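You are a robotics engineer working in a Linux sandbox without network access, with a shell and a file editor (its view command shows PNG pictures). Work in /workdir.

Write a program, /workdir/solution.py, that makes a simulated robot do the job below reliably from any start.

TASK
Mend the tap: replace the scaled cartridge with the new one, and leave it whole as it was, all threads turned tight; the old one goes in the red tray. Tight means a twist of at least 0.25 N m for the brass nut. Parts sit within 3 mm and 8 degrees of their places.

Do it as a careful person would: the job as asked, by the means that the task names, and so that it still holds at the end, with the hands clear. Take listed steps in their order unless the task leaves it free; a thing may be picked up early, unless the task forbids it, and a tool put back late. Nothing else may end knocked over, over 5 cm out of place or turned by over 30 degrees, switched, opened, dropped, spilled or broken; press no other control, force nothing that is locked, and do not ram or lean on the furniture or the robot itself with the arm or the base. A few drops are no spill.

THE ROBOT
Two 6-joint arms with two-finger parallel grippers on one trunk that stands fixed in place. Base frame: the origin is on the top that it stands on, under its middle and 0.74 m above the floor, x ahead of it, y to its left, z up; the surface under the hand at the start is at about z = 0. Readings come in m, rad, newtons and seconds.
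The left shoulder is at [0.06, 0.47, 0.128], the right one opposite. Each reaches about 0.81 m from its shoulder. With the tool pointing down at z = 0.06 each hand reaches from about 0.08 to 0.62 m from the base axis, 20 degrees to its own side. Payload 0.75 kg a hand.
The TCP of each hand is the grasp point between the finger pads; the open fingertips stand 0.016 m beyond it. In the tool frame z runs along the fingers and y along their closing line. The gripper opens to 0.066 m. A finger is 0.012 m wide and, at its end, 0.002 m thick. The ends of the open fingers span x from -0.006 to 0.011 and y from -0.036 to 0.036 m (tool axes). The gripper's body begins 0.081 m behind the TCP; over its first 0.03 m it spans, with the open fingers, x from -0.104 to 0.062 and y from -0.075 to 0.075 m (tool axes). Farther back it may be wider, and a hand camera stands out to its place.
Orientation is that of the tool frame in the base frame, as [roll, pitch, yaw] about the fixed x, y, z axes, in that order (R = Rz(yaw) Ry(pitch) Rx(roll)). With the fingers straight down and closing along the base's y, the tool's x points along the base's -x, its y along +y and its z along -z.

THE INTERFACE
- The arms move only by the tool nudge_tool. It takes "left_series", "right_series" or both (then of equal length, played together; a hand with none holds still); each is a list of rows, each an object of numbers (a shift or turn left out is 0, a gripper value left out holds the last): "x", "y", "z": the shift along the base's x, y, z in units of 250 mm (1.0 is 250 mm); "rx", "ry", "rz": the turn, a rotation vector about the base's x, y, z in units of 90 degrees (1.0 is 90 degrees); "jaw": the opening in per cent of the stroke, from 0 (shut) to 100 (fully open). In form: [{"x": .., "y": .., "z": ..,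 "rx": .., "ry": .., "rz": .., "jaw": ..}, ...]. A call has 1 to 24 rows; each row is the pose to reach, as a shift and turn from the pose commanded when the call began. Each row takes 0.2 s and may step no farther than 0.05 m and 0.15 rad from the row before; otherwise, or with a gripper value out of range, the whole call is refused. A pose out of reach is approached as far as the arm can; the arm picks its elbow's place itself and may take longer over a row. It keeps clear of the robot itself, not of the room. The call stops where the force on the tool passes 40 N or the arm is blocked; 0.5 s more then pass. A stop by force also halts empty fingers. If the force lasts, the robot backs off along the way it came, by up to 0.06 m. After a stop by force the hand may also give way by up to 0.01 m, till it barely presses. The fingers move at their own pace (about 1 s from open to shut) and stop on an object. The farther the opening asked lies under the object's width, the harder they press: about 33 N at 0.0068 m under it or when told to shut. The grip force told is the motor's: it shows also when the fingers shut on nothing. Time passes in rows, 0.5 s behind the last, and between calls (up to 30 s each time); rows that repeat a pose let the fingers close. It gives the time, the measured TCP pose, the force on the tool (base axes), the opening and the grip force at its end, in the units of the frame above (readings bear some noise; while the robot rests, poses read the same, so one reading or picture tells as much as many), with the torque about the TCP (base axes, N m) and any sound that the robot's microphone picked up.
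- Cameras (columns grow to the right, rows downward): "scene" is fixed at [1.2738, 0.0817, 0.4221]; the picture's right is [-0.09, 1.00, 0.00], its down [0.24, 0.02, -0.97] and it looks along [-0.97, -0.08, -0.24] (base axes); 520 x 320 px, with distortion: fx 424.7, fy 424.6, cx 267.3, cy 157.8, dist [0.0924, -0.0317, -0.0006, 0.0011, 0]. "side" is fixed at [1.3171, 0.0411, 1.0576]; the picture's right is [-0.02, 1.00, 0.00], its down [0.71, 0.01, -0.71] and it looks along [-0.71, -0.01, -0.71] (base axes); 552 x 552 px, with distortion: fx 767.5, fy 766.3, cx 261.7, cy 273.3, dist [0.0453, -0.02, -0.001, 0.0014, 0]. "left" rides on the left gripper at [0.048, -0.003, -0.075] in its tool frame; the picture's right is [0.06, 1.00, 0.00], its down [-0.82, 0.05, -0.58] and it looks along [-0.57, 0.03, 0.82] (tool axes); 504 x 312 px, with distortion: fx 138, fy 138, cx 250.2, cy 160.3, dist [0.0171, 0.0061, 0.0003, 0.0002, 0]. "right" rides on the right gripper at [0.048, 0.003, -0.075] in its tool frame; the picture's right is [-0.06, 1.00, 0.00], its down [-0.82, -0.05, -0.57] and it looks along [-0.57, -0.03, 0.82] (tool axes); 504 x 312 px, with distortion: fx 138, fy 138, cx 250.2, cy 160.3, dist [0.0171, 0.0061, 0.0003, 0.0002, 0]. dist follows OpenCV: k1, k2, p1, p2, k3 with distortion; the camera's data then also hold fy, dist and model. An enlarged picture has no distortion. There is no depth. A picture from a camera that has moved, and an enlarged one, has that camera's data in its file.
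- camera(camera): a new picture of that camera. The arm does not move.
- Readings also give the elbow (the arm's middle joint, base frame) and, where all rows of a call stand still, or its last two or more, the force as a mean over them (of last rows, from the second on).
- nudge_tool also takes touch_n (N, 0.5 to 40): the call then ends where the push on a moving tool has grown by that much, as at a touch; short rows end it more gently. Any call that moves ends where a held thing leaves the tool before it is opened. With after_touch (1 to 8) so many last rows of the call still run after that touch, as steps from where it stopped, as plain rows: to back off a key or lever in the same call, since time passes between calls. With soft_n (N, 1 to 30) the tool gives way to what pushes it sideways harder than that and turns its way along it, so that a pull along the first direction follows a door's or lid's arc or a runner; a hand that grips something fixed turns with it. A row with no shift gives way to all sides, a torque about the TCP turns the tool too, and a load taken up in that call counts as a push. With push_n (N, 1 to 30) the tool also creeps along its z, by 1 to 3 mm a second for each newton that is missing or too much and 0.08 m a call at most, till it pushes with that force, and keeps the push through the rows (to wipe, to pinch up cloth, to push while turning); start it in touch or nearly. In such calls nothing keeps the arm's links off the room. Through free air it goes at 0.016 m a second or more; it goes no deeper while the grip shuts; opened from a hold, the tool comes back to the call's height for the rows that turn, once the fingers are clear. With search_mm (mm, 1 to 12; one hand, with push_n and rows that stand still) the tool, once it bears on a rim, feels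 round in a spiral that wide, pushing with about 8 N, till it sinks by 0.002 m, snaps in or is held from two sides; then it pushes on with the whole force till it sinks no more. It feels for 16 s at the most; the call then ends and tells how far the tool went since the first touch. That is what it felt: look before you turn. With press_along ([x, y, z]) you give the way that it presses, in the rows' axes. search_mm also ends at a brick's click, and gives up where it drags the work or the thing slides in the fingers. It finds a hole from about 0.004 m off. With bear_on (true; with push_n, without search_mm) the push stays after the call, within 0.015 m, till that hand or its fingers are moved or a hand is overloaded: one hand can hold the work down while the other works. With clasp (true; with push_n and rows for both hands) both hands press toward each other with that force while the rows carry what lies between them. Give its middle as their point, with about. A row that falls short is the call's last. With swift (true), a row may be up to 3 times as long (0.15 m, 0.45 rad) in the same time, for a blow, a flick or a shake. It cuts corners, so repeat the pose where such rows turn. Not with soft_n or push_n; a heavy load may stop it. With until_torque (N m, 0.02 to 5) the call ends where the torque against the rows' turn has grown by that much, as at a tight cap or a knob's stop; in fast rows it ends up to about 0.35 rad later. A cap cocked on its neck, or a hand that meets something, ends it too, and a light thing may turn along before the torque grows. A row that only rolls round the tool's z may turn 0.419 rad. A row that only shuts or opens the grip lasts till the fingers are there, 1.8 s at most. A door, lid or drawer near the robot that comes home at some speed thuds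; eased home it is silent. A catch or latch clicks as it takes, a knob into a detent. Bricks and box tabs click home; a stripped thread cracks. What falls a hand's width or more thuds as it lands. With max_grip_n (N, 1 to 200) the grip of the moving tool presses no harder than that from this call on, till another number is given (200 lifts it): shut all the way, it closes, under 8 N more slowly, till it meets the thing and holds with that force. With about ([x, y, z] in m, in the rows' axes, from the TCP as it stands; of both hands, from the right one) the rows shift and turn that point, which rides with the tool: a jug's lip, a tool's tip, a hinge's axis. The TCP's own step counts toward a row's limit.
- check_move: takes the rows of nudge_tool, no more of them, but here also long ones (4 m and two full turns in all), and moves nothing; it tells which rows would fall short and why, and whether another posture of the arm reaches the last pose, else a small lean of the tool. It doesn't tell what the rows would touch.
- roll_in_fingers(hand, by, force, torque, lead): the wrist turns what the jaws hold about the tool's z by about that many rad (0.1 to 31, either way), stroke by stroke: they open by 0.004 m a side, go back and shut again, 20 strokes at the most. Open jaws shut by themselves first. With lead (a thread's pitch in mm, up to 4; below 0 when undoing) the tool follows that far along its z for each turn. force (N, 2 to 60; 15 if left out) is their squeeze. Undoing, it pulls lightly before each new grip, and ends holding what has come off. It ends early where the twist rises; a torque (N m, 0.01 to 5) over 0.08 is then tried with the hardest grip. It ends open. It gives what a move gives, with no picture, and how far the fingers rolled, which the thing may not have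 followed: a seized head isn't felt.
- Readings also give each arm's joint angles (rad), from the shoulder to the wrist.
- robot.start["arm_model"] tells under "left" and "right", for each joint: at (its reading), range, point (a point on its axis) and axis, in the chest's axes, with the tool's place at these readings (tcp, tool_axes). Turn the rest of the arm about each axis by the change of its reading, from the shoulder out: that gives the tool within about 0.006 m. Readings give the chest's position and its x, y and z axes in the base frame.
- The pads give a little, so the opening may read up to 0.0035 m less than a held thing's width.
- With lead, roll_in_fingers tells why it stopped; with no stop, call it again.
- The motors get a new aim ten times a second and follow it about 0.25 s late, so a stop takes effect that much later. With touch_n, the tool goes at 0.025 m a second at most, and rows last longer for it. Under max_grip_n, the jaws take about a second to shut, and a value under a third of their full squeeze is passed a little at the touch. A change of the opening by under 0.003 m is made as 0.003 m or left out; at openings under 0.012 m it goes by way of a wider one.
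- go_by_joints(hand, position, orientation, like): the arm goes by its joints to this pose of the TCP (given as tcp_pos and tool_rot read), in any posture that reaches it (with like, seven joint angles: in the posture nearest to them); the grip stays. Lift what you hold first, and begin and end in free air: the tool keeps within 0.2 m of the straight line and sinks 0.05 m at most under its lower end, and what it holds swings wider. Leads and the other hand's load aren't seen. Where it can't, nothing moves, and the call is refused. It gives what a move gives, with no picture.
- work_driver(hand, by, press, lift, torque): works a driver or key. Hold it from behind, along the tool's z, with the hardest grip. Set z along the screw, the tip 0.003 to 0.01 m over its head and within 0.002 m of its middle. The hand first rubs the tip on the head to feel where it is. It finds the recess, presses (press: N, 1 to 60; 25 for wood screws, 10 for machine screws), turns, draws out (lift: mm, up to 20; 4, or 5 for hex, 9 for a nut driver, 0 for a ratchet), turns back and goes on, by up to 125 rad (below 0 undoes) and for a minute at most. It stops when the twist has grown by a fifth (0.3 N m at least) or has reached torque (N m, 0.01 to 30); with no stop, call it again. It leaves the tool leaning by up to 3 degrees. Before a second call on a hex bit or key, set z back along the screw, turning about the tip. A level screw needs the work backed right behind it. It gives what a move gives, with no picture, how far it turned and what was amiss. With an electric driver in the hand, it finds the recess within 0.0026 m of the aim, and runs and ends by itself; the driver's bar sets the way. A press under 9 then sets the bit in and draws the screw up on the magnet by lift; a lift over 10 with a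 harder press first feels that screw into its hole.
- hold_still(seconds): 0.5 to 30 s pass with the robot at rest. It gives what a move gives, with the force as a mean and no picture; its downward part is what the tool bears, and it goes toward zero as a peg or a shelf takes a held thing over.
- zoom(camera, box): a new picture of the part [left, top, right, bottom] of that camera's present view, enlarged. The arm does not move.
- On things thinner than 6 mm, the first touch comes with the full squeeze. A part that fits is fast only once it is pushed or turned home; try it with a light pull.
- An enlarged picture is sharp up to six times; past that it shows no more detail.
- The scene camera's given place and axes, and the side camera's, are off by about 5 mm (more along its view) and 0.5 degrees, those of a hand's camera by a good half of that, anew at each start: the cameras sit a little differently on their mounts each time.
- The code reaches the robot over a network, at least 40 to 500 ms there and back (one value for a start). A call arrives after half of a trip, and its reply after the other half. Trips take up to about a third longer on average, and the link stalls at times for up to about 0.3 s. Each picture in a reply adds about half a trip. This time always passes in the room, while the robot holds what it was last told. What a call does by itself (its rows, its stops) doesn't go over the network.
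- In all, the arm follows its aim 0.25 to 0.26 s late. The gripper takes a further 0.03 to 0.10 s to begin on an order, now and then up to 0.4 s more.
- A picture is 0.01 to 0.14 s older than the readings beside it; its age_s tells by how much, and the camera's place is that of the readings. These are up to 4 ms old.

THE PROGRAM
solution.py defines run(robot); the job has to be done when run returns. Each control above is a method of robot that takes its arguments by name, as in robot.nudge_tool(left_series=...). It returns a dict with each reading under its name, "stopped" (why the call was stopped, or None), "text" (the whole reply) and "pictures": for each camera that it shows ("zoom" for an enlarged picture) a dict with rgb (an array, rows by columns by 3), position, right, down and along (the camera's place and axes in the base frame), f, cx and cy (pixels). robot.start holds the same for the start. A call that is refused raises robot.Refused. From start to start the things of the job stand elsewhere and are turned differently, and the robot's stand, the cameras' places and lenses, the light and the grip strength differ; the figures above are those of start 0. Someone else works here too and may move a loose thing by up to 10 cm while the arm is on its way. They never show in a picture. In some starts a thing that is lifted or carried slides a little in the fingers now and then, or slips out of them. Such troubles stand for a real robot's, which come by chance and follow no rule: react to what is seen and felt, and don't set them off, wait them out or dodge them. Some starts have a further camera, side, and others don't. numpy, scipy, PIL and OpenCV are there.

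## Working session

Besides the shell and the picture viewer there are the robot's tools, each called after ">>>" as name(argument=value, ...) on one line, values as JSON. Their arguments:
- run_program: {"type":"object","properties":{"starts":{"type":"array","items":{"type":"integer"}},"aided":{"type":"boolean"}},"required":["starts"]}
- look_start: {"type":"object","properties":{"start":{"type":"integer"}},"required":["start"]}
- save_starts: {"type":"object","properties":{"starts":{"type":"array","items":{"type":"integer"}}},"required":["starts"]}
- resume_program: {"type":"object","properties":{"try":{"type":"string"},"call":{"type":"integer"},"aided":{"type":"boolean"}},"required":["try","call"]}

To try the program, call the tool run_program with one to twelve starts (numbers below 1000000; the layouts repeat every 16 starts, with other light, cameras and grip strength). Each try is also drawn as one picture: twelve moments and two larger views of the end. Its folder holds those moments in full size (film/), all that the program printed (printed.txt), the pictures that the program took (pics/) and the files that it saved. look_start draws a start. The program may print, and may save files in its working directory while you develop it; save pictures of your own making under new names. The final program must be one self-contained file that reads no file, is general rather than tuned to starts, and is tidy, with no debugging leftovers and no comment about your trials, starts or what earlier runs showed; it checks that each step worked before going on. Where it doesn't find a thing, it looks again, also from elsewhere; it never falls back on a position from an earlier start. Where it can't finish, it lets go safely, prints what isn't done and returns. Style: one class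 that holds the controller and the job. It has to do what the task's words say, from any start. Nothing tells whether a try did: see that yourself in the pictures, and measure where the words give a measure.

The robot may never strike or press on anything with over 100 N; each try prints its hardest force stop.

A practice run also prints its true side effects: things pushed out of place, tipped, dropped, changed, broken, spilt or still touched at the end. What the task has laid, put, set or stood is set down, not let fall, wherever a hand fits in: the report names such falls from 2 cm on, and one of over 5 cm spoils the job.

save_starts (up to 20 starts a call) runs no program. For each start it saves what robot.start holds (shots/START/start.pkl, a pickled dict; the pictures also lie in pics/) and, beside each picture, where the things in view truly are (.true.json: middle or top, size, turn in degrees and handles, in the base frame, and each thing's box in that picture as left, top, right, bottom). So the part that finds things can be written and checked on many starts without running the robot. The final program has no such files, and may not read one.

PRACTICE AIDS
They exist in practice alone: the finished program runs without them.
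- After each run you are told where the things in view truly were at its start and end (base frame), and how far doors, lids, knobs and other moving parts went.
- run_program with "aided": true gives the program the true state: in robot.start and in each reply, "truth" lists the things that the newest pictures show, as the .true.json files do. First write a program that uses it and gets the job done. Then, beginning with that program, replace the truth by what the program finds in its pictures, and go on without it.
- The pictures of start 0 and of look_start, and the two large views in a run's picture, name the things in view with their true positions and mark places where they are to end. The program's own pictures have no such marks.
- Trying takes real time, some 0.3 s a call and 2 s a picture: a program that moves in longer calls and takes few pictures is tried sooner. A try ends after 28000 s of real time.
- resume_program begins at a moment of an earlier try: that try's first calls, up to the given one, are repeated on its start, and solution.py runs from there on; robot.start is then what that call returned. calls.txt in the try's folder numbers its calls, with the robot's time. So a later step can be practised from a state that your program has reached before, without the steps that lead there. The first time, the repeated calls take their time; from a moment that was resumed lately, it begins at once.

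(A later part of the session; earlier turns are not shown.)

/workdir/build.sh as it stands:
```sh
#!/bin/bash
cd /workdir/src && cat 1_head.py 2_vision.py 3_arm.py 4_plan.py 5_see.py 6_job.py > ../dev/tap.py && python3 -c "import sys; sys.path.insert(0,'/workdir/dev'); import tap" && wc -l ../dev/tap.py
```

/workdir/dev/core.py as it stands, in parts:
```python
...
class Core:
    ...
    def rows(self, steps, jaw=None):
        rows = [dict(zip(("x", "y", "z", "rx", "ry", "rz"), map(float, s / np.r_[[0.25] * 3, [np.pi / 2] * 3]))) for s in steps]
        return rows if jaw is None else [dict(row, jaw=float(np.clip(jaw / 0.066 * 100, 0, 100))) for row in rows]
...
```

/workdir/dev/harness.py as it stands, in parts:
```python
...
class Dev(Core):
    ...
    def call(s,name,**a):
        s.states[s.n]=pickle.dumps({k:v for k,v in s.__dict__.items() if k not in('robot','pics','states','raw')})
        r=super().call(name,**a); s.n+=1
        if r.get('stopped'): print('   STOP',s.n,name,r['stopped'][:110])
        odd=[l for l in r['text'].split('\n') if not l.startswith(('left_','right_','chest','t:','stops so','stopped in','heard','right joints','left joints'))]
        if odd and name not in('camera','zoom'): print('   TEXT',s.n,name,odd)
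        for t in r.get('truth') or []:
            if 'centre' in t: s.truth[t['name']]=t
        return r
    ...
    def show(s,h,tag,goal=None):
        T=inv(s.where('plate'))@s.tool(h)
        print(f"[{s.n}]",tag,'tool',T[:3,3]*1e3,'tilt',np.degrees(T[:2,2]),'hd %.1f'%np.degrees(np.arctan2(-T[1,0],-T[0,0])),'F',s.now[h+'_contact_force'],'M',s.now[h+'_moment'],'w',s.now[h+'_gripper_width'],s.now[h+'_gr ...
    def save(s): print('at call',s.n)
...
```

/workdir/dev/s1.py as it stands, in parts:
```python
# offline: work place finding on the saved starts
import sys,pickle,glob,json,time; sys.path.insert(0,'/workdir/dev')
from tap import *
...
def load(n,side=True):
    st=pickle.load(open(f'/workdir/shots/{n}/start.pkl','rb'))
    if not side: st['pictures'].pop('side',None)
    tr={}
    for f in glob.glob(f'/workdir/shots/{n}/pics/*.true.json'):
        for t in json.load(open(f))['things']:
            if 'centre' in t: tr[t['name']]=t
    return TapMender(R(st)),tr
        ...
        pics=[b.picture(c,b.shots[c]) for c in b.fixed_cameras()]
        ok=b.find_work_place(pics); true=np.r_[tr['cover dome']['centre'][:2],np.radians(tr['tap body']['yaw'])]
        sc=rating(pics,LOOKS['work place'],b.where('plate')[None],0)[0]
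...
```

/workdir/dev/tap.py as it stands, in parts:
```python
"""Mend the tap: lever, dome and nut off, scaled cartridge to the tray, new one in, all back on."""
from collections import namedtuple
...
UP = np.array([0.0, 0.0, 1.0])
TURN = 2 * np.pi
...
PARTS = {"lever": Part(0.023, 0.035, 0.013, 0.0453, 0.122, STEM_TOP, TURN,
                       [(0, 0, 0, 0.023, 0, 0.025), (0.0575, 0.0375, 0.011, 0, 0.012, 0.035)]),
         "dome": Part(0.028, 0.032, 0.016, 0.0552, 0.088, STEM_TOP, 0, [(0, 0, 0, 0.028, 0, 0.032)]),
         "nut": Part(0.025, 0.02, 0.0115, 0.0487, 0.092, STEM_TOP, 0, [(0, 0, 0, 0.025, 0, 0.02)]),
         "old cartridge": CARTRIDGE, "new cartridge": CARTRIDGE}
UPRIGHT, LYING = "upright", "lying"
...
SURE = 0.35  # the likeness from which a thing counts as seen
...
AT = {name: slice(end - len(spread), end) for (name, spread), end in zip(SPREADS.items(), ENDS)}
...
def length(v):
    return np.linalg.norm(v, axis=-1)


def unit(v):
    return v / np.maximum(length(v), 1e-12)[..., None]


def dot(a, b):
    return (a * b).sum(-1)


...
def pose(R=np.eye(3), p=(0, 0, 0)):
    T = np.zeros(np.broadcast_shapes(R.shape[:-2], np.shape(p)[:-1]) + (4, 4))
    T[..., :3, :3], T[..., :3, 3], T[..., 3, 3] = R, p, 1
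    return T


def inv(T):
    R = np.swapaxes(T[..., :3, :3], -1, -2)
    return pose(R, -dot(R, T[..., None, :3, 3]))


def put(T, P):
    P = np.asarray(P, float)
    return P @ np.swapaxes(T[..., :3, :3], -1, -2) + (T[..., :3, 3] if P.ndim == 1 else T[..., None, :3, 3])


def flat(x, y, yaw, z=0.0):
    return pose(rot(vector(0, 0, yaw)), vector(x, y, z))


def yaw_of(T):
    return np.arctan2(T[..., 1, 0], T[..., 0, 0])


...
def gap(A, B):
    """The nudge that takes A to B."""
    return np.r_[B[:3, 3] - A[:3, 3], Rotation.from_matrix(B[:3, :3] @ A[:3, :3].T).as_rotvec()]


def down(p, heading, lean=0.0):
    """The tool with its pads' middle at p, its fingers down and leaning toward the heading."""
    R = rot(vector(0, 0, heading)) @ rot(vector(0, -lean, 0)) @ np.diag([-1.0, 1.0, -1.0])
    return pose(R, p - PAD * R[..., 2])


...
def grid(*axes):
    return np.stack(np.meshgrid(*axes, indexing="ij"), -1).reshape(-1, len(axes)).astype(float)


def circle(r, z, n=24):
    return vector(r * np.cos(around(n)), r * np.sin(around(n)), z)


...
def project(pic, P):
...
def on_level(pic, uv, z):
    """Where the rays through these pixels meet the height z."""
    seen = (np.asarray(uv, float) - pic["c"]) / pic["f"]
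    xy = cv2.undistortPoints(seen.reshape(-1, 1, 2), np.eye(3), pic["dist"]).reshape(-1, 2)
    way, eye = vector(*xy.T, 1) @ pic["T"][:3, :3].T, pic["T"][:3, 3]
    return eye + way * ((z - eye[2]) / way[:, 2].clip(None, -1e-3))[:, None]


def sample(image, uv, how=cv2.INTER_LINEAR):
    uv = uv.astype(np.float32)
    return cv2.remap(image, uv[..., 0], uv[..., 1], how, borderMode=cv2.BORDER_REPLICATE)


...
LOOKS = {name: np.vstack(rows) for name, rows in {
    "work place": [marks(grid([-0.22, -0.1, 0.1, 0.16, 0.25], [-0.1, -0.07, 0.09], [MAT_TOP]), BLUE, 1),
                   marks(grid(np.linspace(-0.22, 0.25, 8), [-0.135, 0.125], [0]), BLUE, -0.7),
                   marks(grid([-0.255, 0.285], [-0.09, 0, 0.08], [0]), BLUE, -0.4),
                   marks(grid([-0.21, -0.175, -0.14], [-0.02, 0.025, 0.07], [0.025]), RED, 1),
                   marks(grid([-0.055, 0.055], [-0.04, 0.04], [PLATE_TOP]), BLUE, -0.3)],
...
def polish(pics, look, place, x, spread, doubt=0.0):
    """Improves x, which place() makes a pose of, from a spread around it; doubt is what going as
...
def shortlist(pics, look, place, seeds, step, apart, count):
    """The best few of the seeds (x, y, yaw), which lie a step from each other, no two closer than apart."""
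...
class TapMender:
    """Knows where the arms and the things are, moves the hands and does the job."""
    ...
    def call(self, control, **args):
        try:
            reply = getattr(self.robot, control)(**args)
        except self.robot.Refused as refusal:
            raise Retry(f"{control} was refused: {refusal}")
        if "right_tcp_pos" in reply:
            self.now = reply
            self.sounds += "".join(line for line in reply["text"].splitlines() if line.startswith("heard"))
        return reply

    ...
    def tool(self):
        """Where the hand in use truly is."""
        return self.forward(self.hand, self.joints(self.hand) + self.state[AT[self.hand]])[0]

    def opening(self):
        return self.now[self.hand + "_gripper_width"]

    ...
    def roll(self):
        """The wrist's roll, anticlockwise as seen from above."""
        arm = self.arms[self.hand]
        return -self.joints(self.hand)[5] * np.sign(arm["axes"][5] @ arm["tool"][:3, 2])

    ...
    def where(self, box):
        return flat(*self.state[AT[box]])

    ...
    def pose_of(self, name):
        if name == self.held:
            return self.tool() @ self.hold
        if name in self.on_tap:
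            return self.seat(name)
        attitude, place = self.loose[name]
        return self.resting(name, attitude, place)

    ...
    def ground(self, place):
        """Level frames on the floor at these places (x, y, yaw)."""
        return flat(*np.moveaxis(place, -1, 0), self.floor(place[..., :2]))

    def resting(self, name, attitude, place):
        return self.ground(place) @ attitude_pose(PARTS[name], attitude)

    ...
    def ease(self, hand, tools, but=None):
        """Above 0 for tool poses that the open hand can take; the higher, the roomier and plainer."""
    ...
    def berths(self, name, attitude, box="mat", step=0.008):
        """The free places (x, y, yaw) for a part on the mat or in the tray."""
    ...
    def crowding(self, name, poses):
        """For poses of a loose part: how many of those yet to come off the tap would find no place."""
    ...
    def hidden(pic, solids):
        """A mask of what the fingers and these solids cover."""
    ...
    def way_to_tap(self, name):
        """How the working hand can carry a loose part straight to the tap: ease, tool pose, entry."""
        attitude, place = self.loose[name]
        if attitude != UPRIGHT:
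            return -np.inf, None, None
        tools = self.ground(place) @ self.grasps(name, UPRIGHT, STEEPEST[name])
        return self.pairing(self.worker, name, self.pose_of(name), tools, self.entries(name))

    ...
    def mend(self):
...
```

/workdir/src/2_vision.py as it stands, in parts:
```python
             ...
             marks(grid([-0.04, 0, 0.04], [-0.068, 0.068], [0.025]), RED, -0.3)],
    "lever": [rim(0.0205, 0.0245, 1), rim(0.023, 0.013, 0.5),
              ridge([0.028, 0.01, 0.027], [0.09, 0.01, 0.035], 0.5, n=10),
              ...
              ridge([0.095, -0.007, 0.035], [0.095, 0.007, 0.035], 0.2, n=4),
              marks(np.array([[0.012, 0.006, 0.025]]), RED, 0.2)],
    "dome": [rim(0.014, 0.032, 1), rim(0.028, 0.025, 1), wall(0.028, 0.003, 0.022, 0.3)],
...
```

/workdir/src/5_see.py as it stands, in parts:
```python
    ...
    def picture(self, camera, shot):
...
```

View /workdir/v/a.png

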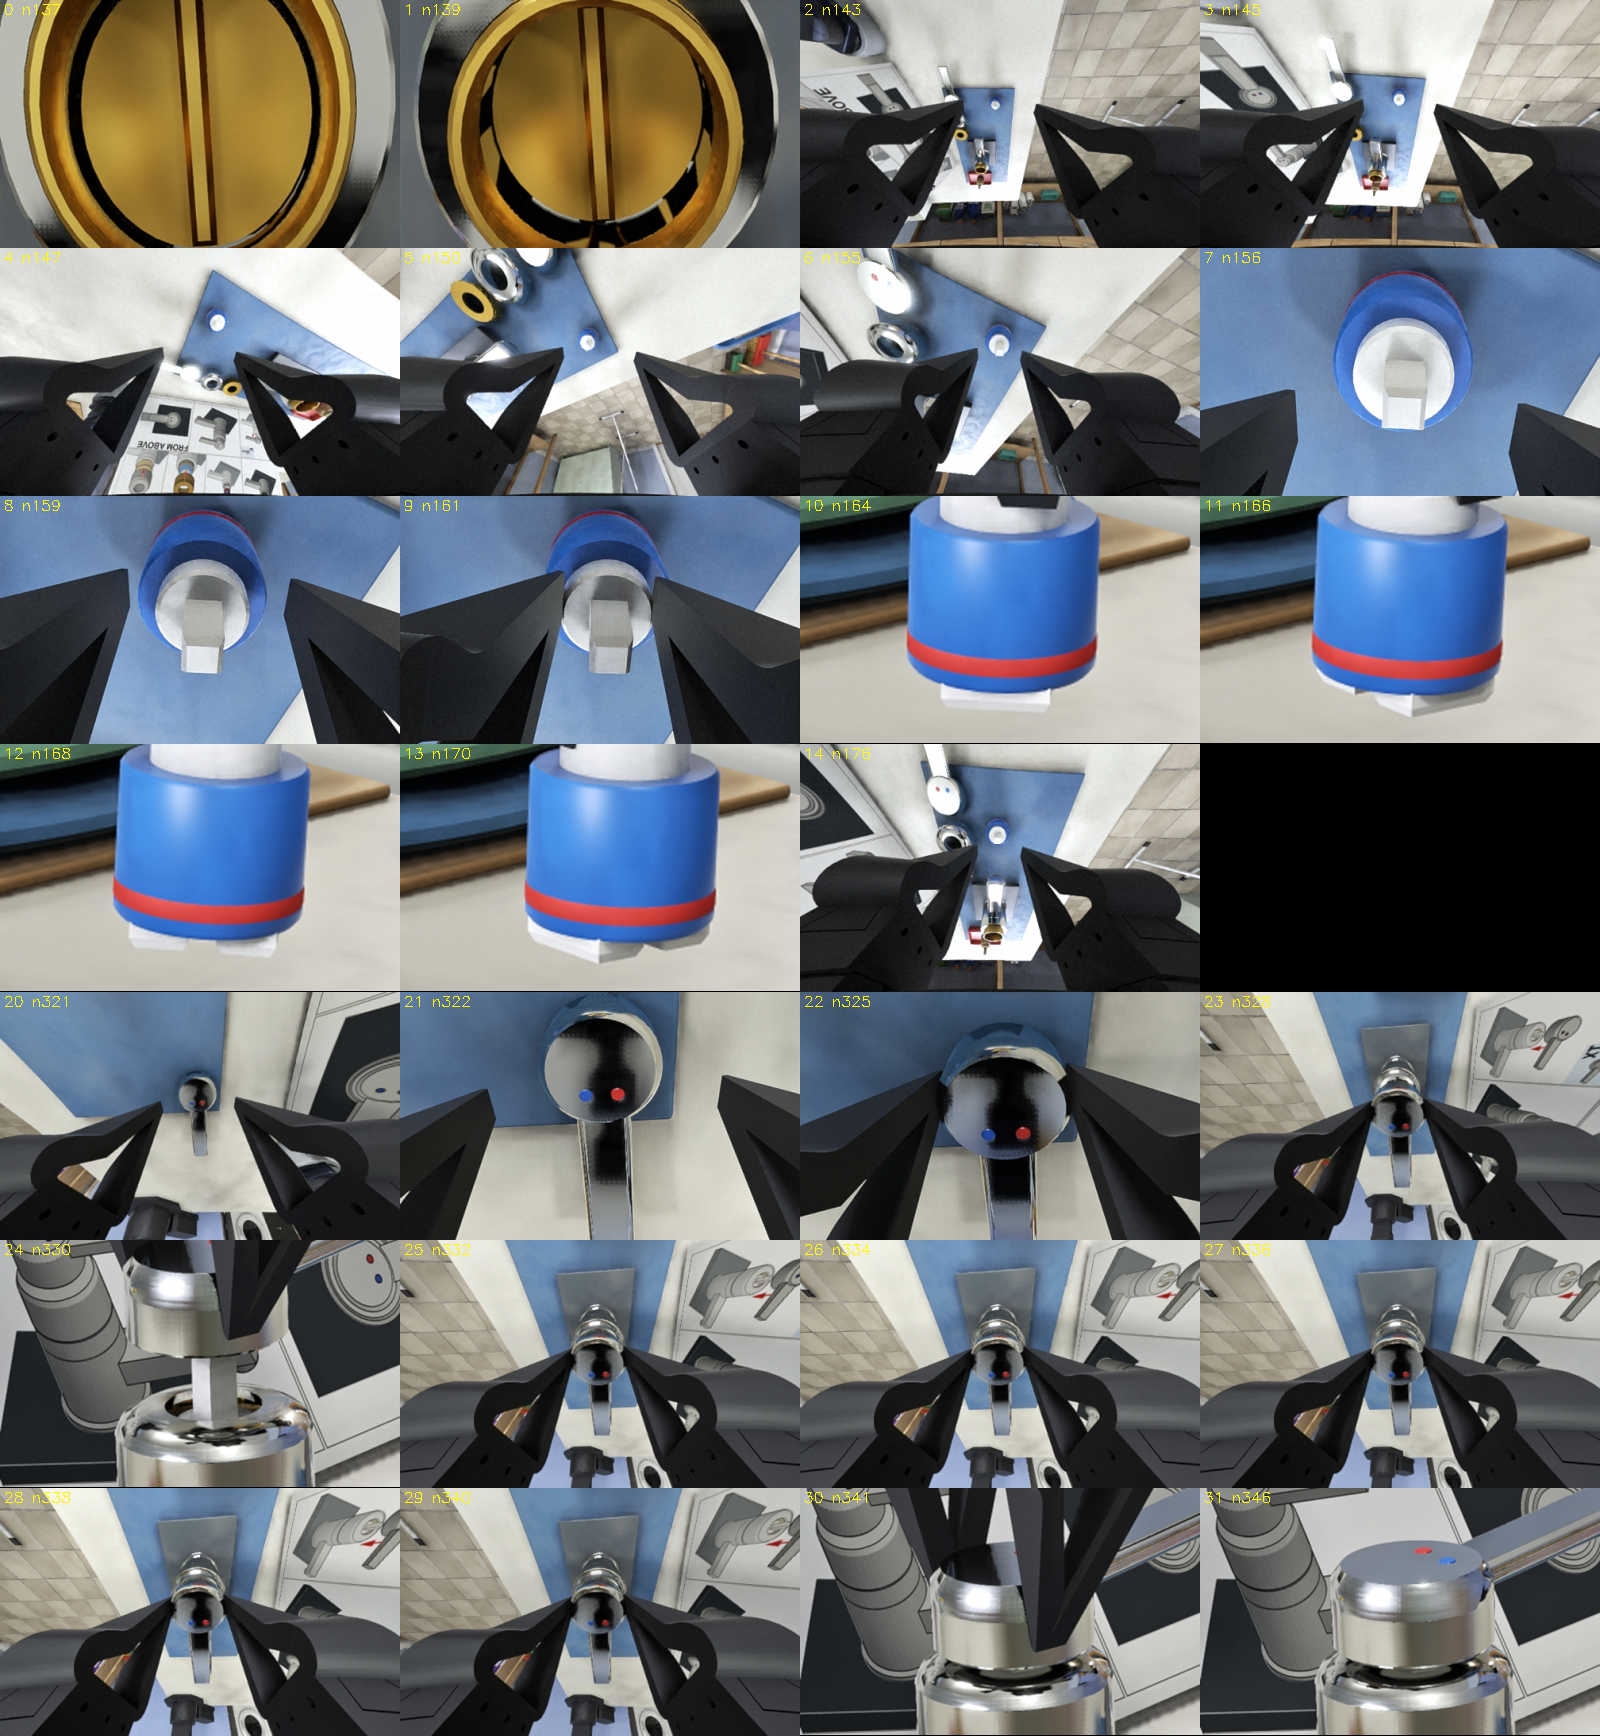

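```bash
cd /workdir && cat > dev/h2.py <<'EOF'
import pickle, time, traceback, numpy as np, cv2
import tap
from tap import *
np.set_printoptions(precision=1,suppress=True,linewidth=170)
TN={'lever':'tap lever','dome':'cover dome','nut':'brass nut','old cartridge':'scaled cartridge','new cartridge':'new cartridge'}
def true_name(truth,name):
    if TN[name] in truth: return TN[name]
    for k in truth:
        if name=='nut' and 'nut' in k: return k
def true_pose(truth,name):
    k=true_name(truth,name)
    if k is None: return None
    t=truth[k]; yaw=np.radians(t['yaw'])
    c=np.array(t['centre'],float)
    if t['tilt']>30: return None
    return flat(c[0],c[1],yaw,c[2])@pose(p=[-0.0365 if name=='lever' else 0,0,-PARTS[name].height/2])
def true_tap(truth):
    t=truth['tap body']; return flat(t['centre'][0],t['centre'][1],np.radians(t['yaw']))@pose(p=[-0.028,0,0])
KEEP=('robot','pics','snaps','log')
class Dev(TapMender):
    FIX=True; TRUST=False; SAVE=True
    def __init__(s,robot,load=None,n=None):
        s.pics=[]; s.snaps={}; s.log=[]
        if load:
            s.__dict__.update(pickle.loads(pickle.load(open(load,'rb'))[n])); s.robot=robot
            if 'right_tcp_pos' in robot.start: s.now=robot.start
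            return
        s.n=0; s.step=0; s.truth={}; s.fresh=set(); s.tag=''
        super().__init__(robot); s.aided=bool(robot.start.get('truth')); s.take(robot.start)
    def take(s,r):
        if r.get('truth') is None: return
        s.fresh=set()
        for t in r['truth']:
            if 'centre' in t: s.truth[t['name']]=t; s.fresh.add(t['name'])
    def say(s,*a): print(f"[{s.n} {s.now.get('t',0):.0f}s]",*a)
    def call(s,name,**a):
        try: r=super().call(name,**a)
        finally: s.n+=1
        if r.get('stopped'): s.say('STOP',name,r['stopped'][:90])
        odd=[l for l in r['text'].split('\n') if l and not l.startswith(('left_','right_','chest','t:','stops so','stopped','right joints','left joints'))]
        if odd and name not in('camera','zoom'): s.say('TEXT',name,[o[:140] for o in odd])
        s.take(r)
        if s.hand and 'right_tcp_pos' in r:
            s.log.append((s.n,name,r['t'],s.hand,s.tool(),s.opening(),r[s.hand+'_contact_force'],r[s.hand+'_moment'],s.tag))
        return r
    def keep(s,p,kind):
        if s.SAVE:
            s.pics.append(dict(pic=p,kind=kind,n=s.n,tag=s.tag,truth={k:s.truth[k] for k in s.truth},fresh=set(s.fresh),state=s.state.copy(),held=s.held,hold=s.hold,on_tap=list(s.on_tap),loose=dict(s.loose)))
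            if len(s.pics)>3: s.pack(s.pics[-4])
    def pack(s,e):
        p=e['pic']
        if 'png' not in p: e['pic']={k:v for k,v in p.items() if k not in('rgb','layers','mask')}; e['pic']['png']=cv2.imencode('.jpg',p['rgb'].astype(np.uint8),[1,97,cv2.IMWRITE_JPEG_SAMPLING_FACTOR,cv2.IMWRITE_JPEG_SAMPLING_FACTOR_444])[1]
    def look(s,c):
        p=super().look(c); s.keep(p,'wide'); return p
    def close_up(s,c,point,r):
        p=super().close_up(c,point,r); s.keep(p,'zoom'); return p
    def find_work_place(s,pics):
        ok=super().find_work_place(pics)
        if s.aided and s.FIX:
            t=s.truth['cover dome']; true=np.r_[t['centre'][:2],np.radians(s.truth['tap body']['yaw'])]
            i=AT['plate']; e=true-s.state[i]; e[2]=(e[2]+np.pi)%TURN-np.pi
            K=s.cov[:,i]@np.linalg.inv(s.cov[i,i]+np.diag([.0003,.0003,.001])**2); s.state=s.state+K@e; s.cov=s.cov-K@s.cov[i,:]
        return ok
    def register(s,pic,reaches=(10,5,3)):
        before=s.tool() if s.hand==pic['camera'] else None; pl=s.where('plate')
        a=super().register(pic,reaches)
        if before is not None:
            d=gap(inv(pl)@before,inv(s.where('plate'))@s.tool())
            bad=sum(v[0] for v in a.values())<.6*sum(v[1] for v in a.values())
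            if length(d[:3])>.002 or bad: s.say('reg','BAD' if bad else '',d[:3]*1e3,list(a.values()))
        return a
    def frame(s):
        return s.where('plate')@inv(true_tap(s.truth)) if not s.FIX and 'tap body' in s.truth else np.eye(4)
    def examine(s,name,camera,xy,radius):
        s.tag='examine '+name; t=time.time()
        score,att,place=super().examine(name,camera,xy,radius); msg=''
        k=true_name(s.truth,name) if s.aided else None
        if k:
            T=true_pose(s.truth,name); tr=s.truth[k]
            if T is not None:
                T=s.frame()@T; per=PARTS[name].period or 1e-9
                e=np.r_[(place[:2]-T[:2,3])*1e3,np.degrees((place[2]-yaw_of(T)+per/2)%per-per/2)]; msg=f'err {e}'
                near=length(T[:2,3]-xy)<radius*1.4
                if not near: msg+=' (elsewhere)'+(' FALSE' if score>SURE else '')
                elif length(e[:2])>2.5 or abs(e[2])>8 or score<SURE or att!=UPRIGHT: msg+=' WRONG'
                if s.TRUST and 'WRONG' in msg: score,att,place=1,UPRIGHT,np.r_[T[:2,3],yaw_of(T)]
                if s.TRUST and 'FALSE' in msg: score=0
            else: msg=f"true centre err {(put(s.resting(name,att,place),[0,0,PARTS[name].height/2])-put(s.frame(),tr['centre']))*1e3} tilt {tr['tilt']} yaw {tr['yaw']}"
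        s.say(f'examine {name} {score:.2f} {att} at',put(inv(s.where('plate')),np.r_[place[:2],0])[:2]*1e3,'%.0f'%np.degrees((place[2]-s.state[AT['plate']][2]+np.pi)%TURN-np.pi),msg)
        return score,att,place
    def measure_hold(s):
        s.tag='hold '+str(s.held); before=s.hold; r=super().measure_hold(); name=s.held; msg=''
        d=gap(before,s.hold)
        if s.aided and true_name(s.truth,name):
            tr=s.truth[true_name(s.truth,name)]; mid=[0.0365 if name=='lever' else 0,0,PARTS[name].height/2]
            true=put(inv(s.tool()),put(s.frame(),tr['centre']))
            e0,e1=[(put(h,mid)-true)*1e3 for h in(before,s.hold)]
            msg=f"err before {e0} after {e1} tilt {tr['tilt']} est {np.degrees(np.arccos(s.pose_of(name)[2,2])):.0f}"
            if s.TRUST and length(e1)>length(e0)+1: s.hold=before; msg+=' WORSE'
        s.say(f"hold {name} {getattr(s,'last',0):.2f} d",d[[0,2]]*1e3,'%.1f'%np.degrees(d[4]),msg)
        return r
    def show(s,tag):
        T=inv(s.where('plate'))@s.tool(); h=s.hand
        s.say(tag,h[0],T[:3,3]*1e3,'tilt',np.degrees(T[:2,2]),'hd %.0f'%np.degrees(np.arctan2(-T[1,0],-T[0,0])),'F',s.now[h+'_contact_force'],'Mz',s.now[h+'_moment'][2],'w',s.opening())
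    def close_on(s,name,tool):
        try: return super().close_on(name,tool)
        finally: s.show('closed on '+name)
    def lower(s,name,yaw):
        r=super().lower(name,yaw); s.show(f'lowered {name} high {r*1e3:.1f}'); return r
    def spin(s,angle,step=0.4,**how):
        r0=s.roll(); r=super().spin(angle,step,**how)
        if s.opening()<0.055: s.show(f'spin {s.roll()-r0:.2f}')
        return r
    def let_go(s):
        s.show('let go '+str(s.held)); return super().let_go()
    def steps(s): return super().steps()[s.step:]
    def attempt(s,step,*args):
        s.snaps[s.n]=pickle.dumps({k:v for k,v in s.__dict__.items() if k not in KEEP})
        s.say('=====',step.__name__,*args); s.tag=step.__name__
        r=super().attempt(step,*args); s.step+=1
        if s.aided and 'tap body' in s.truth:
            e=gap(true_tap(s.truth),s.where('plate')); s.say('   plate err',e[:2]*1e3,'%.1f'%np.degrees(e[5]),'yaw',s.truth['tap body']['yaw'])
        return r
    def go(s):
        try: s.mend()
        except Exception: traceback.print_exc(file=__import__('sys').stdout)
        finally:
            for e in s.pics: s.pack(e)
            pickle.dump(s.snaps,open('snaps.pkl','wb')); pickle.dump(s.pics,open('data.pkl','wb')); pickle.dump(s.log,open('log.pkl','wb'))
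            s.say('end; cpu %.0f s'%time.process_time())
_polish=tap.polish
def polish_logged(*a,**k):
    r=_polish(*a,**k); Dev.last=r[0]; return r
tap.polish=polish_logged
def unpack(e):
    p=dict(e['pic']); p['rgb']=cv2.imdecode(p['png'],1).astype(np.float32); p['mask']=TapMender.hidden(p,[]); return p
EOF
cat > solution.py <<'EOF'
import sys; sys.path.insert(0,'/workdir/dev')
from h2 import *
def run(robot):
    Dev.TRUST=True
    Dev(robot).go()
EOF
cat > dev/ov.py <<'EOF'
import sys,glob,pickle; sys.path.insert(0,'/workdir/dev')
from h2 import *
def overlay(pic,look,T,scale=1):
    im=cv2.resize(pic['rgb'].astype(np.uint8),None,fx=scale,fy=scale,interpolation=cv2.INTER_CUBIC)
    view=look[:,:3]-put(inv(T),pic['T'][:3,3]); f=(dot(view,look[:,6:9])<0)|(dot(view,look[:,9:12])<0)
    P=look[:,:3]+look[:,12:13]*unit(np.cross(look[:,3:6],view)); uv=(project(pic,put(T,P))+.5)*scale-.5
    for (u,v),k,l in zip(uv,f,look[:,13]):
        if k: cv2.circle(im,(int(u*16),int(v*16)),20,(0,255,0) if l==0 else (255,0,255),-1,cv2.LINE_AA,4)
    return im
def montage(ims,cols,W,out='/workdir/v/a.png'):
    ims=[cv2.resize(i,(W,int(i.shape[0]*W/i.shape[1])),interpolation=cv2.INTER_AREA) for i in ims]; rows=[]
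    for k in range(0,len(ims),cols):
        r=ims[k:k+cols]; H=max(i.shape[0] for i in r); r=np.hstack([np.pad(i,((0,H-i.shape[0]),(0,0),(0,0))) for i in r]); rows.append(np.pad(r,((0,0),(0,W*cols-r.shape[1]),(0,0))))
    cv2.imwrite(out,np.vstack(rows)[:,:,::-1])
def label(im,t):
    im=np.ascontiguousarray(im); cv2.putText(im,t,(3,16),0,.55,(0,0,0),3); cv2.putText(im,t,(3,16),0,.55,(255,255,0),1); return im
EOF
cat > dev/s2.py <<'EOF'
from ov import *
def old(run,i):
    p=dict(pickle.load(open(glob.glob(f'/workdir/runs/{run}_*/pics.pkl')[0],'rb'))[i]); p['rgb']=p['rgb'].astype(np.float32); p['opening']=p.get('width',0); p['mask']=TapMender.hidden(p,[]); return p
ims=[]
for run,i,name,u,z in (('019',7,'old cartridge',(240,160),.074),('019',22,'old cartridge',(250,170),.012),('020',7,'new cartridge',(252,110),.008),('023',7,'nut',(252,160),.092),('023',19,'dome',(250,150),.088),('023',9,'dome',(250,130),.008),('023',10,'dome',(250,150),.008),('023',21,'lever',(255,95),.008),('023',22,'lever',(262,140),.008)):
    p=old(run,i); c=on_level(p,[u],z+PARTS[name].height*.7)[0]
    place=lambda x:flat(x[...,0],x[...,1],x[...,2],z)
    seeds=grid(c[0]+np.arange(-.012,.0121,.002),c[1]+np.arange(-.012,.0121,.002),np.arange(0,PARTS[name].period+1e-9,.2))
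    t=time.time()
    sc,x=max((polish([p],LOOKS[name],place,s,[.0014,.0014,.2]) for s in shortlist([p],LOOKS[name],place,seeds,.002,.01,2)),key=lambda r:r[0])
    print(name,sc,x*[1e3,1e3,57.3],time.time()-t); ims.append(label(overlay(p,LOOKS[name],place(x),1.3),f'{name} {sc:.2f}'))
montage(ims,3,640)
EOF
cd dev && python3 s2.py
```

```text
old cartridge 0.6851171410417415 [453.  -91.5  45.3] 0.22401094436645508
old cartridge 0.7235408322067817 [ 559.8 -232.7   44.7] 0.1897273063659668
new cartridge 0.7199863427138649 [331.7 107.8  65.5] 0.23565220832824707
nut 0.7461862833747122 [454.3 -90.    7.8] 0.09890127182006836
dome 0.8513124411184905 [453.2 -90.6  -4.1] 0.08670783042907715
dome 0.8121851463788048 [325.  -64.7  17. ] 0.07964658737182617
dome 0.7279158295786957 [323.2 -64.1  -6. ] 0.08590531349182129
lever 0.7359581153176644 [239.4  19.1 135.3] 0.19310760498046875
lever 0.5265347286468459 [239.1  19.  135.8] 0.20199799537658691
```

View /workdir/v/a.png

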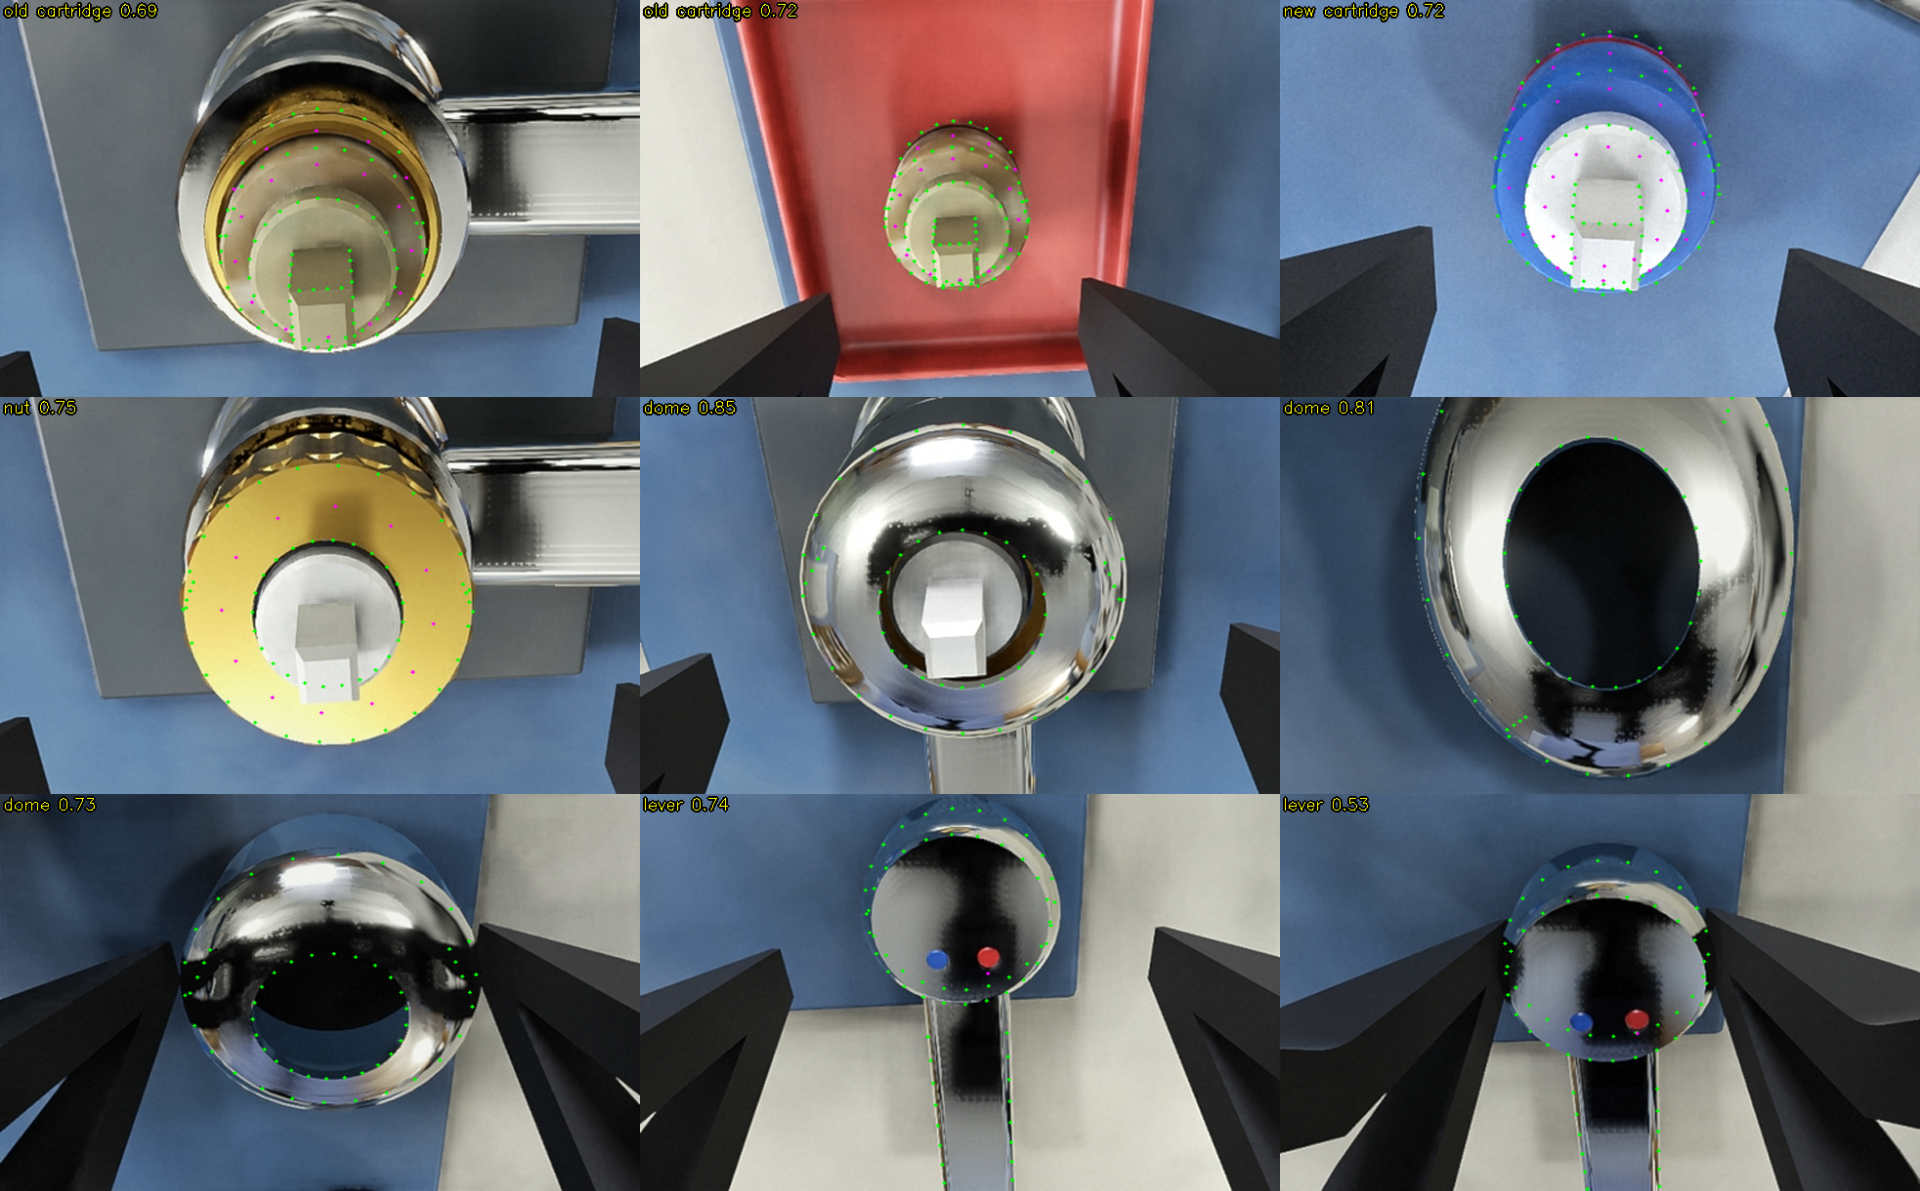

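```bash
cd /workdir/src && sed -i 's/marks(np.array(\[\[0.012, 0.006, 0.025\]\]), RED, 0.2)/marks(np.array([[0.009, 0.006, 0.025]]), RED, 0.2)/; s/rim(0.0205, 0.0245, 1), rim(0.023, 0.013, 0.5)/rim(0.0205, 0.0245, 1), rim(0.023, 0.021, 0.5)/' 2_vision.py && ../build.sh
```

```text
1418 ../dev/tap.py
```

>>> run_program(starts=[0], aided=true)

```text
start 0: the program ran to its end; ended at 1098 s after 598 calls; force stops 0; side effects: none; picture: runs/025_start0/film.png
truly, at the start (base frame, m): new cartridge middle [0.331, 0.107, 0.039], turned 154.0 degrees; cover dome middle [0.453, -0.092, 0.104], turned 135.0 degrees; tap lever middle [0.427, -0.066, 0.14], turned 135.0 degrees; red tray top [0.559, -0.233, 0.012], turned 135.0 degrees; tap leaflet middle [0.196, -0.208, 0.133], turned 148.0 degrees; tap body middle [0.433, -0.072, 0.054], turned 135.0 degrees; blue work mat middle [0.445, -0.078, 0.004], turned 135.0 degrees; red tray middle [0.559, -0.233, 0.018], turned 135.0 degrees
truly, at the end (base frame, m): new cartridge middle [0.229, 0.031, 0.039], turned 15.0 degrees; cover dome middle [0.453, -0.092, 0.104], turned 135.0 degrees; tap lever middle [0.427, -0.067, 0.14], turned 135.0 degrees; red tray top [0.559, -0.234, 0.012], turned 135.0 degrees; tap leaflet middle [0.196, -0.208, 0.133], turned 148.0 degrees; charcoal towel middle [0.089, -0.709, 0.408], its own corners [[0.239, -0.838, 0.268], [-0.034, -0.573, 0.265], [-0.056, -0.581, 0.271], [0.202, -0.849, 0.265]], 9% lying open; yellow t-shirt middle [0.348, -0.652, 0.036], its own corners (two of the hem, then the upper outer ends) [[0.398, -0.581, 0.006], [0.357, -0.649, 0.005], [0.244, -0.616, 0.005], [0.441, -0.664, 0.005]], the middle of its top edge [0.265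, -0.696, 0.006], 20% lying open; washing tub middle [0.342, -0.645, 0.043], turned 135.0 degrees; tap body middle [0.433, -0.073, 0.054], turned 135.0 degrees; red tray middle [0.559, -0.234, 0.018], turned 135.0 degrees
ore [-0.5  0.8  0.1] after [1.3 0.8 6.5] tilt 0 est 5 WORSE
[537 983s] let go new cartridge l [245.6  70.5  70.9] tilt [0.  0.1] hd 150 F [-1.1, 1.5, 9.9] Mz -0.02 w 0.0077
[544 999s] examine new cartridge 0.68 upright at [245.   70.4] -120 err [0.9 0.5 1.1]
[547 1002s] examine new cartridge 0.66 upright at [244.9  70.5] -119 err [0.8 0.4 1.8]
[550 1010s] closed on new cartridge l [244.6  69.9  70.8] tilt [0.  0.1] hd -119 F [0.1, -0.3, -0.3] Mz 0.03 w 0.0077
[552 1012s] hold new cartridge 0.49 d [5.3 5.5] 5.7 err before [-0.7 -0.6 -0.3] after [ 1.5 -0.6  5.4] tilt 0 est 6 WORSE
[556 1020s] hold new cartridge 0.46 d [3. 9.] 0.7 err before [-0.1  0.   0.1] after [2.5 0.  9. ] tilt 0 est 1 WORSE
[557 1023s] let go new cartridge l [244.1  71.4  70.6] tilt [-0.1  0.1] hd 150 F [0.2, -0.5, 7.8] Mz -0.03 w 0.0077
[563 1034s] examine new cartridge 0.70 upright at [245.3  71. ] -119 err [0.2 0.3 1.9]
[566 1038s] examine new cartridge 0.68 upright at [245.3  71. ] -119 err [0.2 0.3 2.5]
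[570 1047s] closed on new cartridge l [244.7  70.9  71.4] tilt [-0.1  0. ] hd 151 F [-0.3, 0.4, -0.4] Mz 0.03 w 0.0077
[572 1049s] hold new cartridge 0.42 d [-1.6  4.4] -3.2 err before [-0.3  0.1 -0.2] after [-0.1  0.1  4.3] tilt 0 est 3 WORSE
[575 1052s] hold new cartridge 0.36 d [-0.7  1.7] -0.7 err before [0.3 0.2 0.5] after [0.  0.2 2.2] tilt 0 est 1 WORSE
[576 1056s] let go new cartridge l [244.4  71.1  71.3] tilt [-0.1 -0. ] hd 150 F [0.1, -0.4, 9.4] Mz -0.05 w 0.0077
[582 1066s] examine new cartridge 0.67 upright at [244.3  71.4] -120 err [ 0.6 -0.7  0.9]
[585 1070s] examine new cartridge 0.68 upright at [244.6  71.2] -117 err [ 0.6 -0.4  3.6]
[588 1078s] closed on new cartridge l [244.4  71.3  70.7] tilt [-0.1 -0. ] hd 152 F [0.6, -0.9, 0.4] Mz -0.01 w 0.0077
[590 1080s] hold new cartridge 0.42 d [-1.5  4.3] -4.2 err before [-0.7 -0.   0.4] after [ 0.1 -0.   4.7] tilt 1 est 4 WORSE
[593 1083s] hold new cartridge 0.41 d [-0.9  2.6] -3.5 err before [-1.   0.4 -0. ] after [0.  0.4 2.6] tilt 0 est 4 WORSE
[594 1086s] let go new cartridge l [244.9  71.2  70.3] tilt [-0.2  0.1] hd 150 F [-0.6, 0.1, 13.0] Mz -0.02 w 0.0077
the new cartridge doesn't come within reach; trying again
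Stopped: it went amiss too often. Not done: have the new cartridge at hand, take the lever off, take the dome off, take the nut off, put the old cartridge in the tray, fit the new cartridge, put the nut on, tighten the nut, put the dome on, put the lever on, take the hands away.
[598 1098s] end; cpu 152 s
```

```bash
cd /workdir && head -n 32 runs/025_start0/printed.txt | cut -c1-170; cat > dev/s3.py <<'EOF'
from s1 import *
b,tr=load(0); 
true=np.r_[tr['cover dome']['centre'][:2],np.radians(135)]
b.state[AT['plate']]=true; T=b.where('plate')
b.state[AT['mat']]=np.r_[put(T,[.015,-.005,0])[:2],true[2]]; b.state[AT['tray']]=np.r_[put(T,[-.175,.025,0])[:2],true[2]]
b.worker='right'; name='new cartridge'
b.loose[name]=(UPRIGHT,np.r_[put(T,[.245,.07,0])[:2],true[2]+np.radians(-120)])
t=time.time(); print(b.way_to_tap(name)[0],time.time()-t)
t=time.time(); print(b.crowding(name,b.pose_of(name)[None]),time.time()-t)
places=b.berths('dome',UPRIGHT); tools=b.ground(places)@down(.016*UP,0); e=b.ease('right',tools,name)
print(len(places),(e>0).sum()); sp=np.unique(put(inv(T),tools[e>0,:3,3]).round(3),axis=0)[:,:2]*1e3; print(sp.T)
EOF
cd dev && python3 s3.py
```

```text
[0 0s] ===== survey
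[6 16s] reg  [-1.3  4.  -0.4] [(84, 106), (74, 74), (44, 65)]
[11 30s]    plate err [ 0.2 -0.2] -0.0 yaw 135.0
[11 30s] ===== make_ready new cartridge
[14 36s] examine new cartridge 0.73 upright at [227.  -55.6] -74 err [ 0.9  1.  -2.8]
[20 64s] reg  [ 6.4 -4.4 -0.9] [(84, 124), (57, 54), (49, 52)]
[28 86s] reg BAD [-2.3 -0.8  1.5] [(74, 115), (0, 46), (0, 0)]
[29 86s] examine new cartridge 0.73 upright at [226.9 -54.5] -71 err [ 0.1 -0.  -0.4]
[31 90s] reg BAD [-0.3 -0.   0.2] [(69, 109), (0, 45), (0, 0)]
[32 90s] examine new cartridge 0.65 upright at [227.  -54.6] -71 err [ 0.1  0.2 -0.4]
[34 96s] closed on new cartridge l [227.1 -54.8  71.8] tilt [-0.2 -0. ] hd -161 F [-0.5, 1.5, 0.4] Mz -0.04 w 0.0077
[36 98s] hold new cartridge 0.46 d [-2.6  5. ] -4.3 err before [ 0.5 -0.3 -0.2] after [ 0.3 -0.3  5. ] tilt 0 est 4 WORSE
[39 104s] hold new cartridge 0.43 d [3.3 5.4] 3.4 err before [-0.9 -0.6  1.4] after [ 0.6 -0.6  6.9] tilt 0 est 4 WORSE
[40 108s] let go new cartridge l [244.8  69.7  70.6] tilt [ 0.2 -0.1] hd 150 F [-0.2, 0.7, 6.8] Mz -0.01 w 0.0077
[47 123s] examine new cartridge 0.68 upright at [244.5  69.6] -120 err [ 0.8 -1.3  0.5]
[50 127s] examine new cartridge 0.68 upright at [244.5  69.4] -119 err [ 0.9 -1.2  1. ]
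[52 132s] closed on new cartridge l [244.   69.3  71.8] tilt [-0.3  0.1] hd -119 F [-0.2, 0.0, 0.5] Mz -0.01 w 0.0077
[54 134s] hold new cartridge 0.49 d [4.2 3.9] 4.0 err before [ 0.5 -1.5 -0. ] after [ 2.5 -1.5  4. ] tilt 0 est 4 WORSE
[58 142s] hold new cartridge 0.45 d [4.4 6.4] 5.5 err before [ 0.1 -0.   0.3] after [ 1.6 -0.   6.8] tilt 0 est 6 WORSE
[59 145s] let go new cartridge l [243.7  70.2  71.5] tilt [-0.3 -0. ] hd 150 F [-0.7, -0.1, 11.1] Mz -0.01 w 0.0077
[65 156s] examine new cartridge 0.69 upright at [244.   70.1] -119 err [ 0.8 -1.   2. ]
[68 160s] examine new cartridge 0.66 upright at [243.9  70.1] -117 err [ 0.8 -1.   3.8]
[70 166s] closed on new cartridge l [243.7  70.2  71.2] tilt [-0.2 -0.1] hd 153 F [-0.2, -0.6, 0.2] Mz 0.03 w 0.0077
[72 168s] hold new cartridge 0.42 d [-2.3  6.3] -3.4 err before [-0.6  0.7  0.1] after [-1.   0.7  6.5] tilt 0 est 3 WORSE
[75 171s] hold new cartridge 0.42 d [-2.   4.8] -3.6 err before [-0.6  0.   0.2] after [-0.7  0.   5. ] tilt 0 est 4 WORSE
[76 175s] let go new cartridge l [244.5  70.8  71.1] tilt [-0.3 -0. ] hd 150 F [-0.2, 0.0, 9.0] Mz 0.0 w 0.0077
[82 186s] examine new cartridge 0.70 upright at [244.5  70.9] -119 err [-0.1 -0.2  1.2]
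[85 190s] examine new cartridge 0.66 upright at [244.5  70.9] -118 err [-0.1 -0.2  2. ]
[87 196s] closed on new cartridge l [244.5  70.8  71.5] tilt [-0.1 -0.1] hd 152 F [0.3, -0.7, -0.4] Mz 0.0 w 0.0077
[89 198s] hold new cartridge 0.42 d [-2.3  5.7] -3.8 err before [-0.9  0.5  0.2] after [-1.2  0.5  5.9] tilt 0 est 4 WORSE
[92 201s] hold new cartridge 0.42 d [-2.1  4.6] -3.7 err before [-0.7 -0.3  0.5] after [-0.9 -0.3  5.2] tilt 0 est 4 WORSE
[93 204s] let go new cartridge l [245.   70.2  70.9] tilt [ 0.2 -0.1] hd 150 F [0.0, 1.3, 13.2] Mz 0.02 w 0.0077
0.013705903962251562 0.023157119750976562
[1.] 0.34668850898742676
3760 176
[[133. 133. 133. 133. 141. 141. 141. 141. 149. 149. 149. 149. 149. 156. 156. 156. 156. 156. 156. 164. 164. 164. 164. 164. 172. 172. 172. 172. 172. 180. 180. 180. 180.
  180. 188. 188. 188. 188. 196. 196.]
 [ 52.  60.  67.  75.  52.  60.  67.  75.  45.  52.  60.  67.  75.  37.  45.  52.  60.  67.  75.  45.  52.  60.  67.  75.  45.  52.  60.  67.  75.  45.  52.  60.  67.
   75.  52.  60.  67.  75.  52.  60.]]
```

```bash
cd /workdir/dev && cat > s4.py <<'EOF'
from s1 import *
from ov import montage,label
ims=[]
for n in (0,1,2,3,4,5,6,23,8,9,10,11,12,13,14,15):
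    b,tr=load(n); T=flat(*tr['cover dome']['centre'][:2],np.radians(tr['tap body']['yaw']))
    l=tr['tap leaflet']; L=inv(T)@flat(*l['centre'][:2],np.radians(l['yaw']))
    c=put(L,[[-.21,-.0965,0],[.21,-.0965,0],[-.21,.0965,0],[.21,.0965,0]])[:,:2]*1e3
    print(n,l['size'],'front',c[0],c[1],'back',c[2],c[3],[ (k,(put(inv(T),t['centre'])[:2]*1e3).round()) for k,t in tr.items() if k not in('tap leaflet','cover dome','tap lever','red tray','tap body','blue work mat','new cartridge')])
    if n in (0,5,9,13):
        p=b.picture('scene',b.shots['scene']); W=T@L
        for yb,yt in((-.0965,.055),):
            a=np.array([0,yb,0.]); v=np.array([0,yt-yb,.265]); 
            G=a+np.linspace(-.24,.24,480)[None,:,None]*np.array([1,0,0])+np.linspace(1.1,-.1,366)[:,None,None]*v
            ims.append(sample(p['rgb'],project(p,put(W,G.reshape(-1,3)).reshape(G.shape))).astype(np.uint8))
            p=b.picture('side',b.shots['side']); ims.append(sample(p['rgb'],project(p,put(W,G.reshape(-1,3)).reshape(G.shape))).astype(np.uint8))
montage(ims,4,480)
EOF
python3 s4.py
```

```text
0 [0.42, 0.193, 0.265] front [-83.2 122.5] [326. 217.] back [-126.6  310.5] [282.6 405. ] []
1 [0.42, 0.193, 0.265] front [-110.7  215.2] [306.9 171.3] back [-90.6 407.1] [327.1 363.2] []
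2 [0.42, 0.193, 0.265] front [-108.6  150.9] [311.4 158.2] back [-112.   343.8] [308.  351.2] []
3 [0.42, 0.193, 0.265] front [-93.9 138. ] [325.1 167.3] back [-107.3  330.5] [311.7 359.8] []
4 [0.42, 0.193, 0.265] front [-112.9  200.3] [306.5 178.3] back [-102.8  393. ] [316.6 371. ] []
5 [0.42, 0.193, 0.265] front [-20.3 122.4] [398.7 151.7] back [-33.8 315. ] [385.2 344.3] [('folded t-shirt', array([614., 469.])), ('pile board', array([614., 467.]))]
6 [0.42, 0.193, 0.265] front [-45.  188.6] [369.8 122.9] back [-14.8 379.2] [400.  313.5] [('folded t-shirt', array([614., 469.])), ('pile board', array([614., 467.])), ('drawer front', array([ -49., -100.])), ('siphon cap', array([ 1., -9.]))]
23 [0.42, 0.193, 0.265] front [-111.   155.2] [309.  155.2] back [-111.   348.2] [309.  348.2] []
8 [0.42, 0.193, 0.265] front [-129.2  169.4] [289.7 140.1] back [-115.8  361.9] [303.2 332.6] []
9 [0.42, 0.193, 0.265] front [-133.5  215.6] [284.9 179. ] back [-116.6  407.9] [301.8 371.3] []
10 [0.42, 0.193, 0.265] front [-151.9  203.3] [267.1 174.1] back [-138.4  395.9] [280.6 366.6] []
11 [0.42, 0.193, 0.265] front [-110.   174.9] [309.9 182.2] back [-113.4  367.9] [306.6 375.2] []
12 [0.42, 0.193, 0.265] front [-101.8  150. ] [316.6 186.6] back [-118.6  342.3] [299.8 378.9] []
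13 [0.42, 0.193, 0.265] front [-210.7  123.4] [209.3 123.4] back [-210.7  316.4] [209.3 316.4] []
14 [0.42, 0.193, 0.265] front [-136.5  222.2] [279.4 163.7] back [-109.7  413.3] [306.2 354.8] []
15 [0.42, 0.193, 0.265] front [-122.2  165.2] [296.8 135.9] back [-108.7  357.7] [310.3 328.4] []
```

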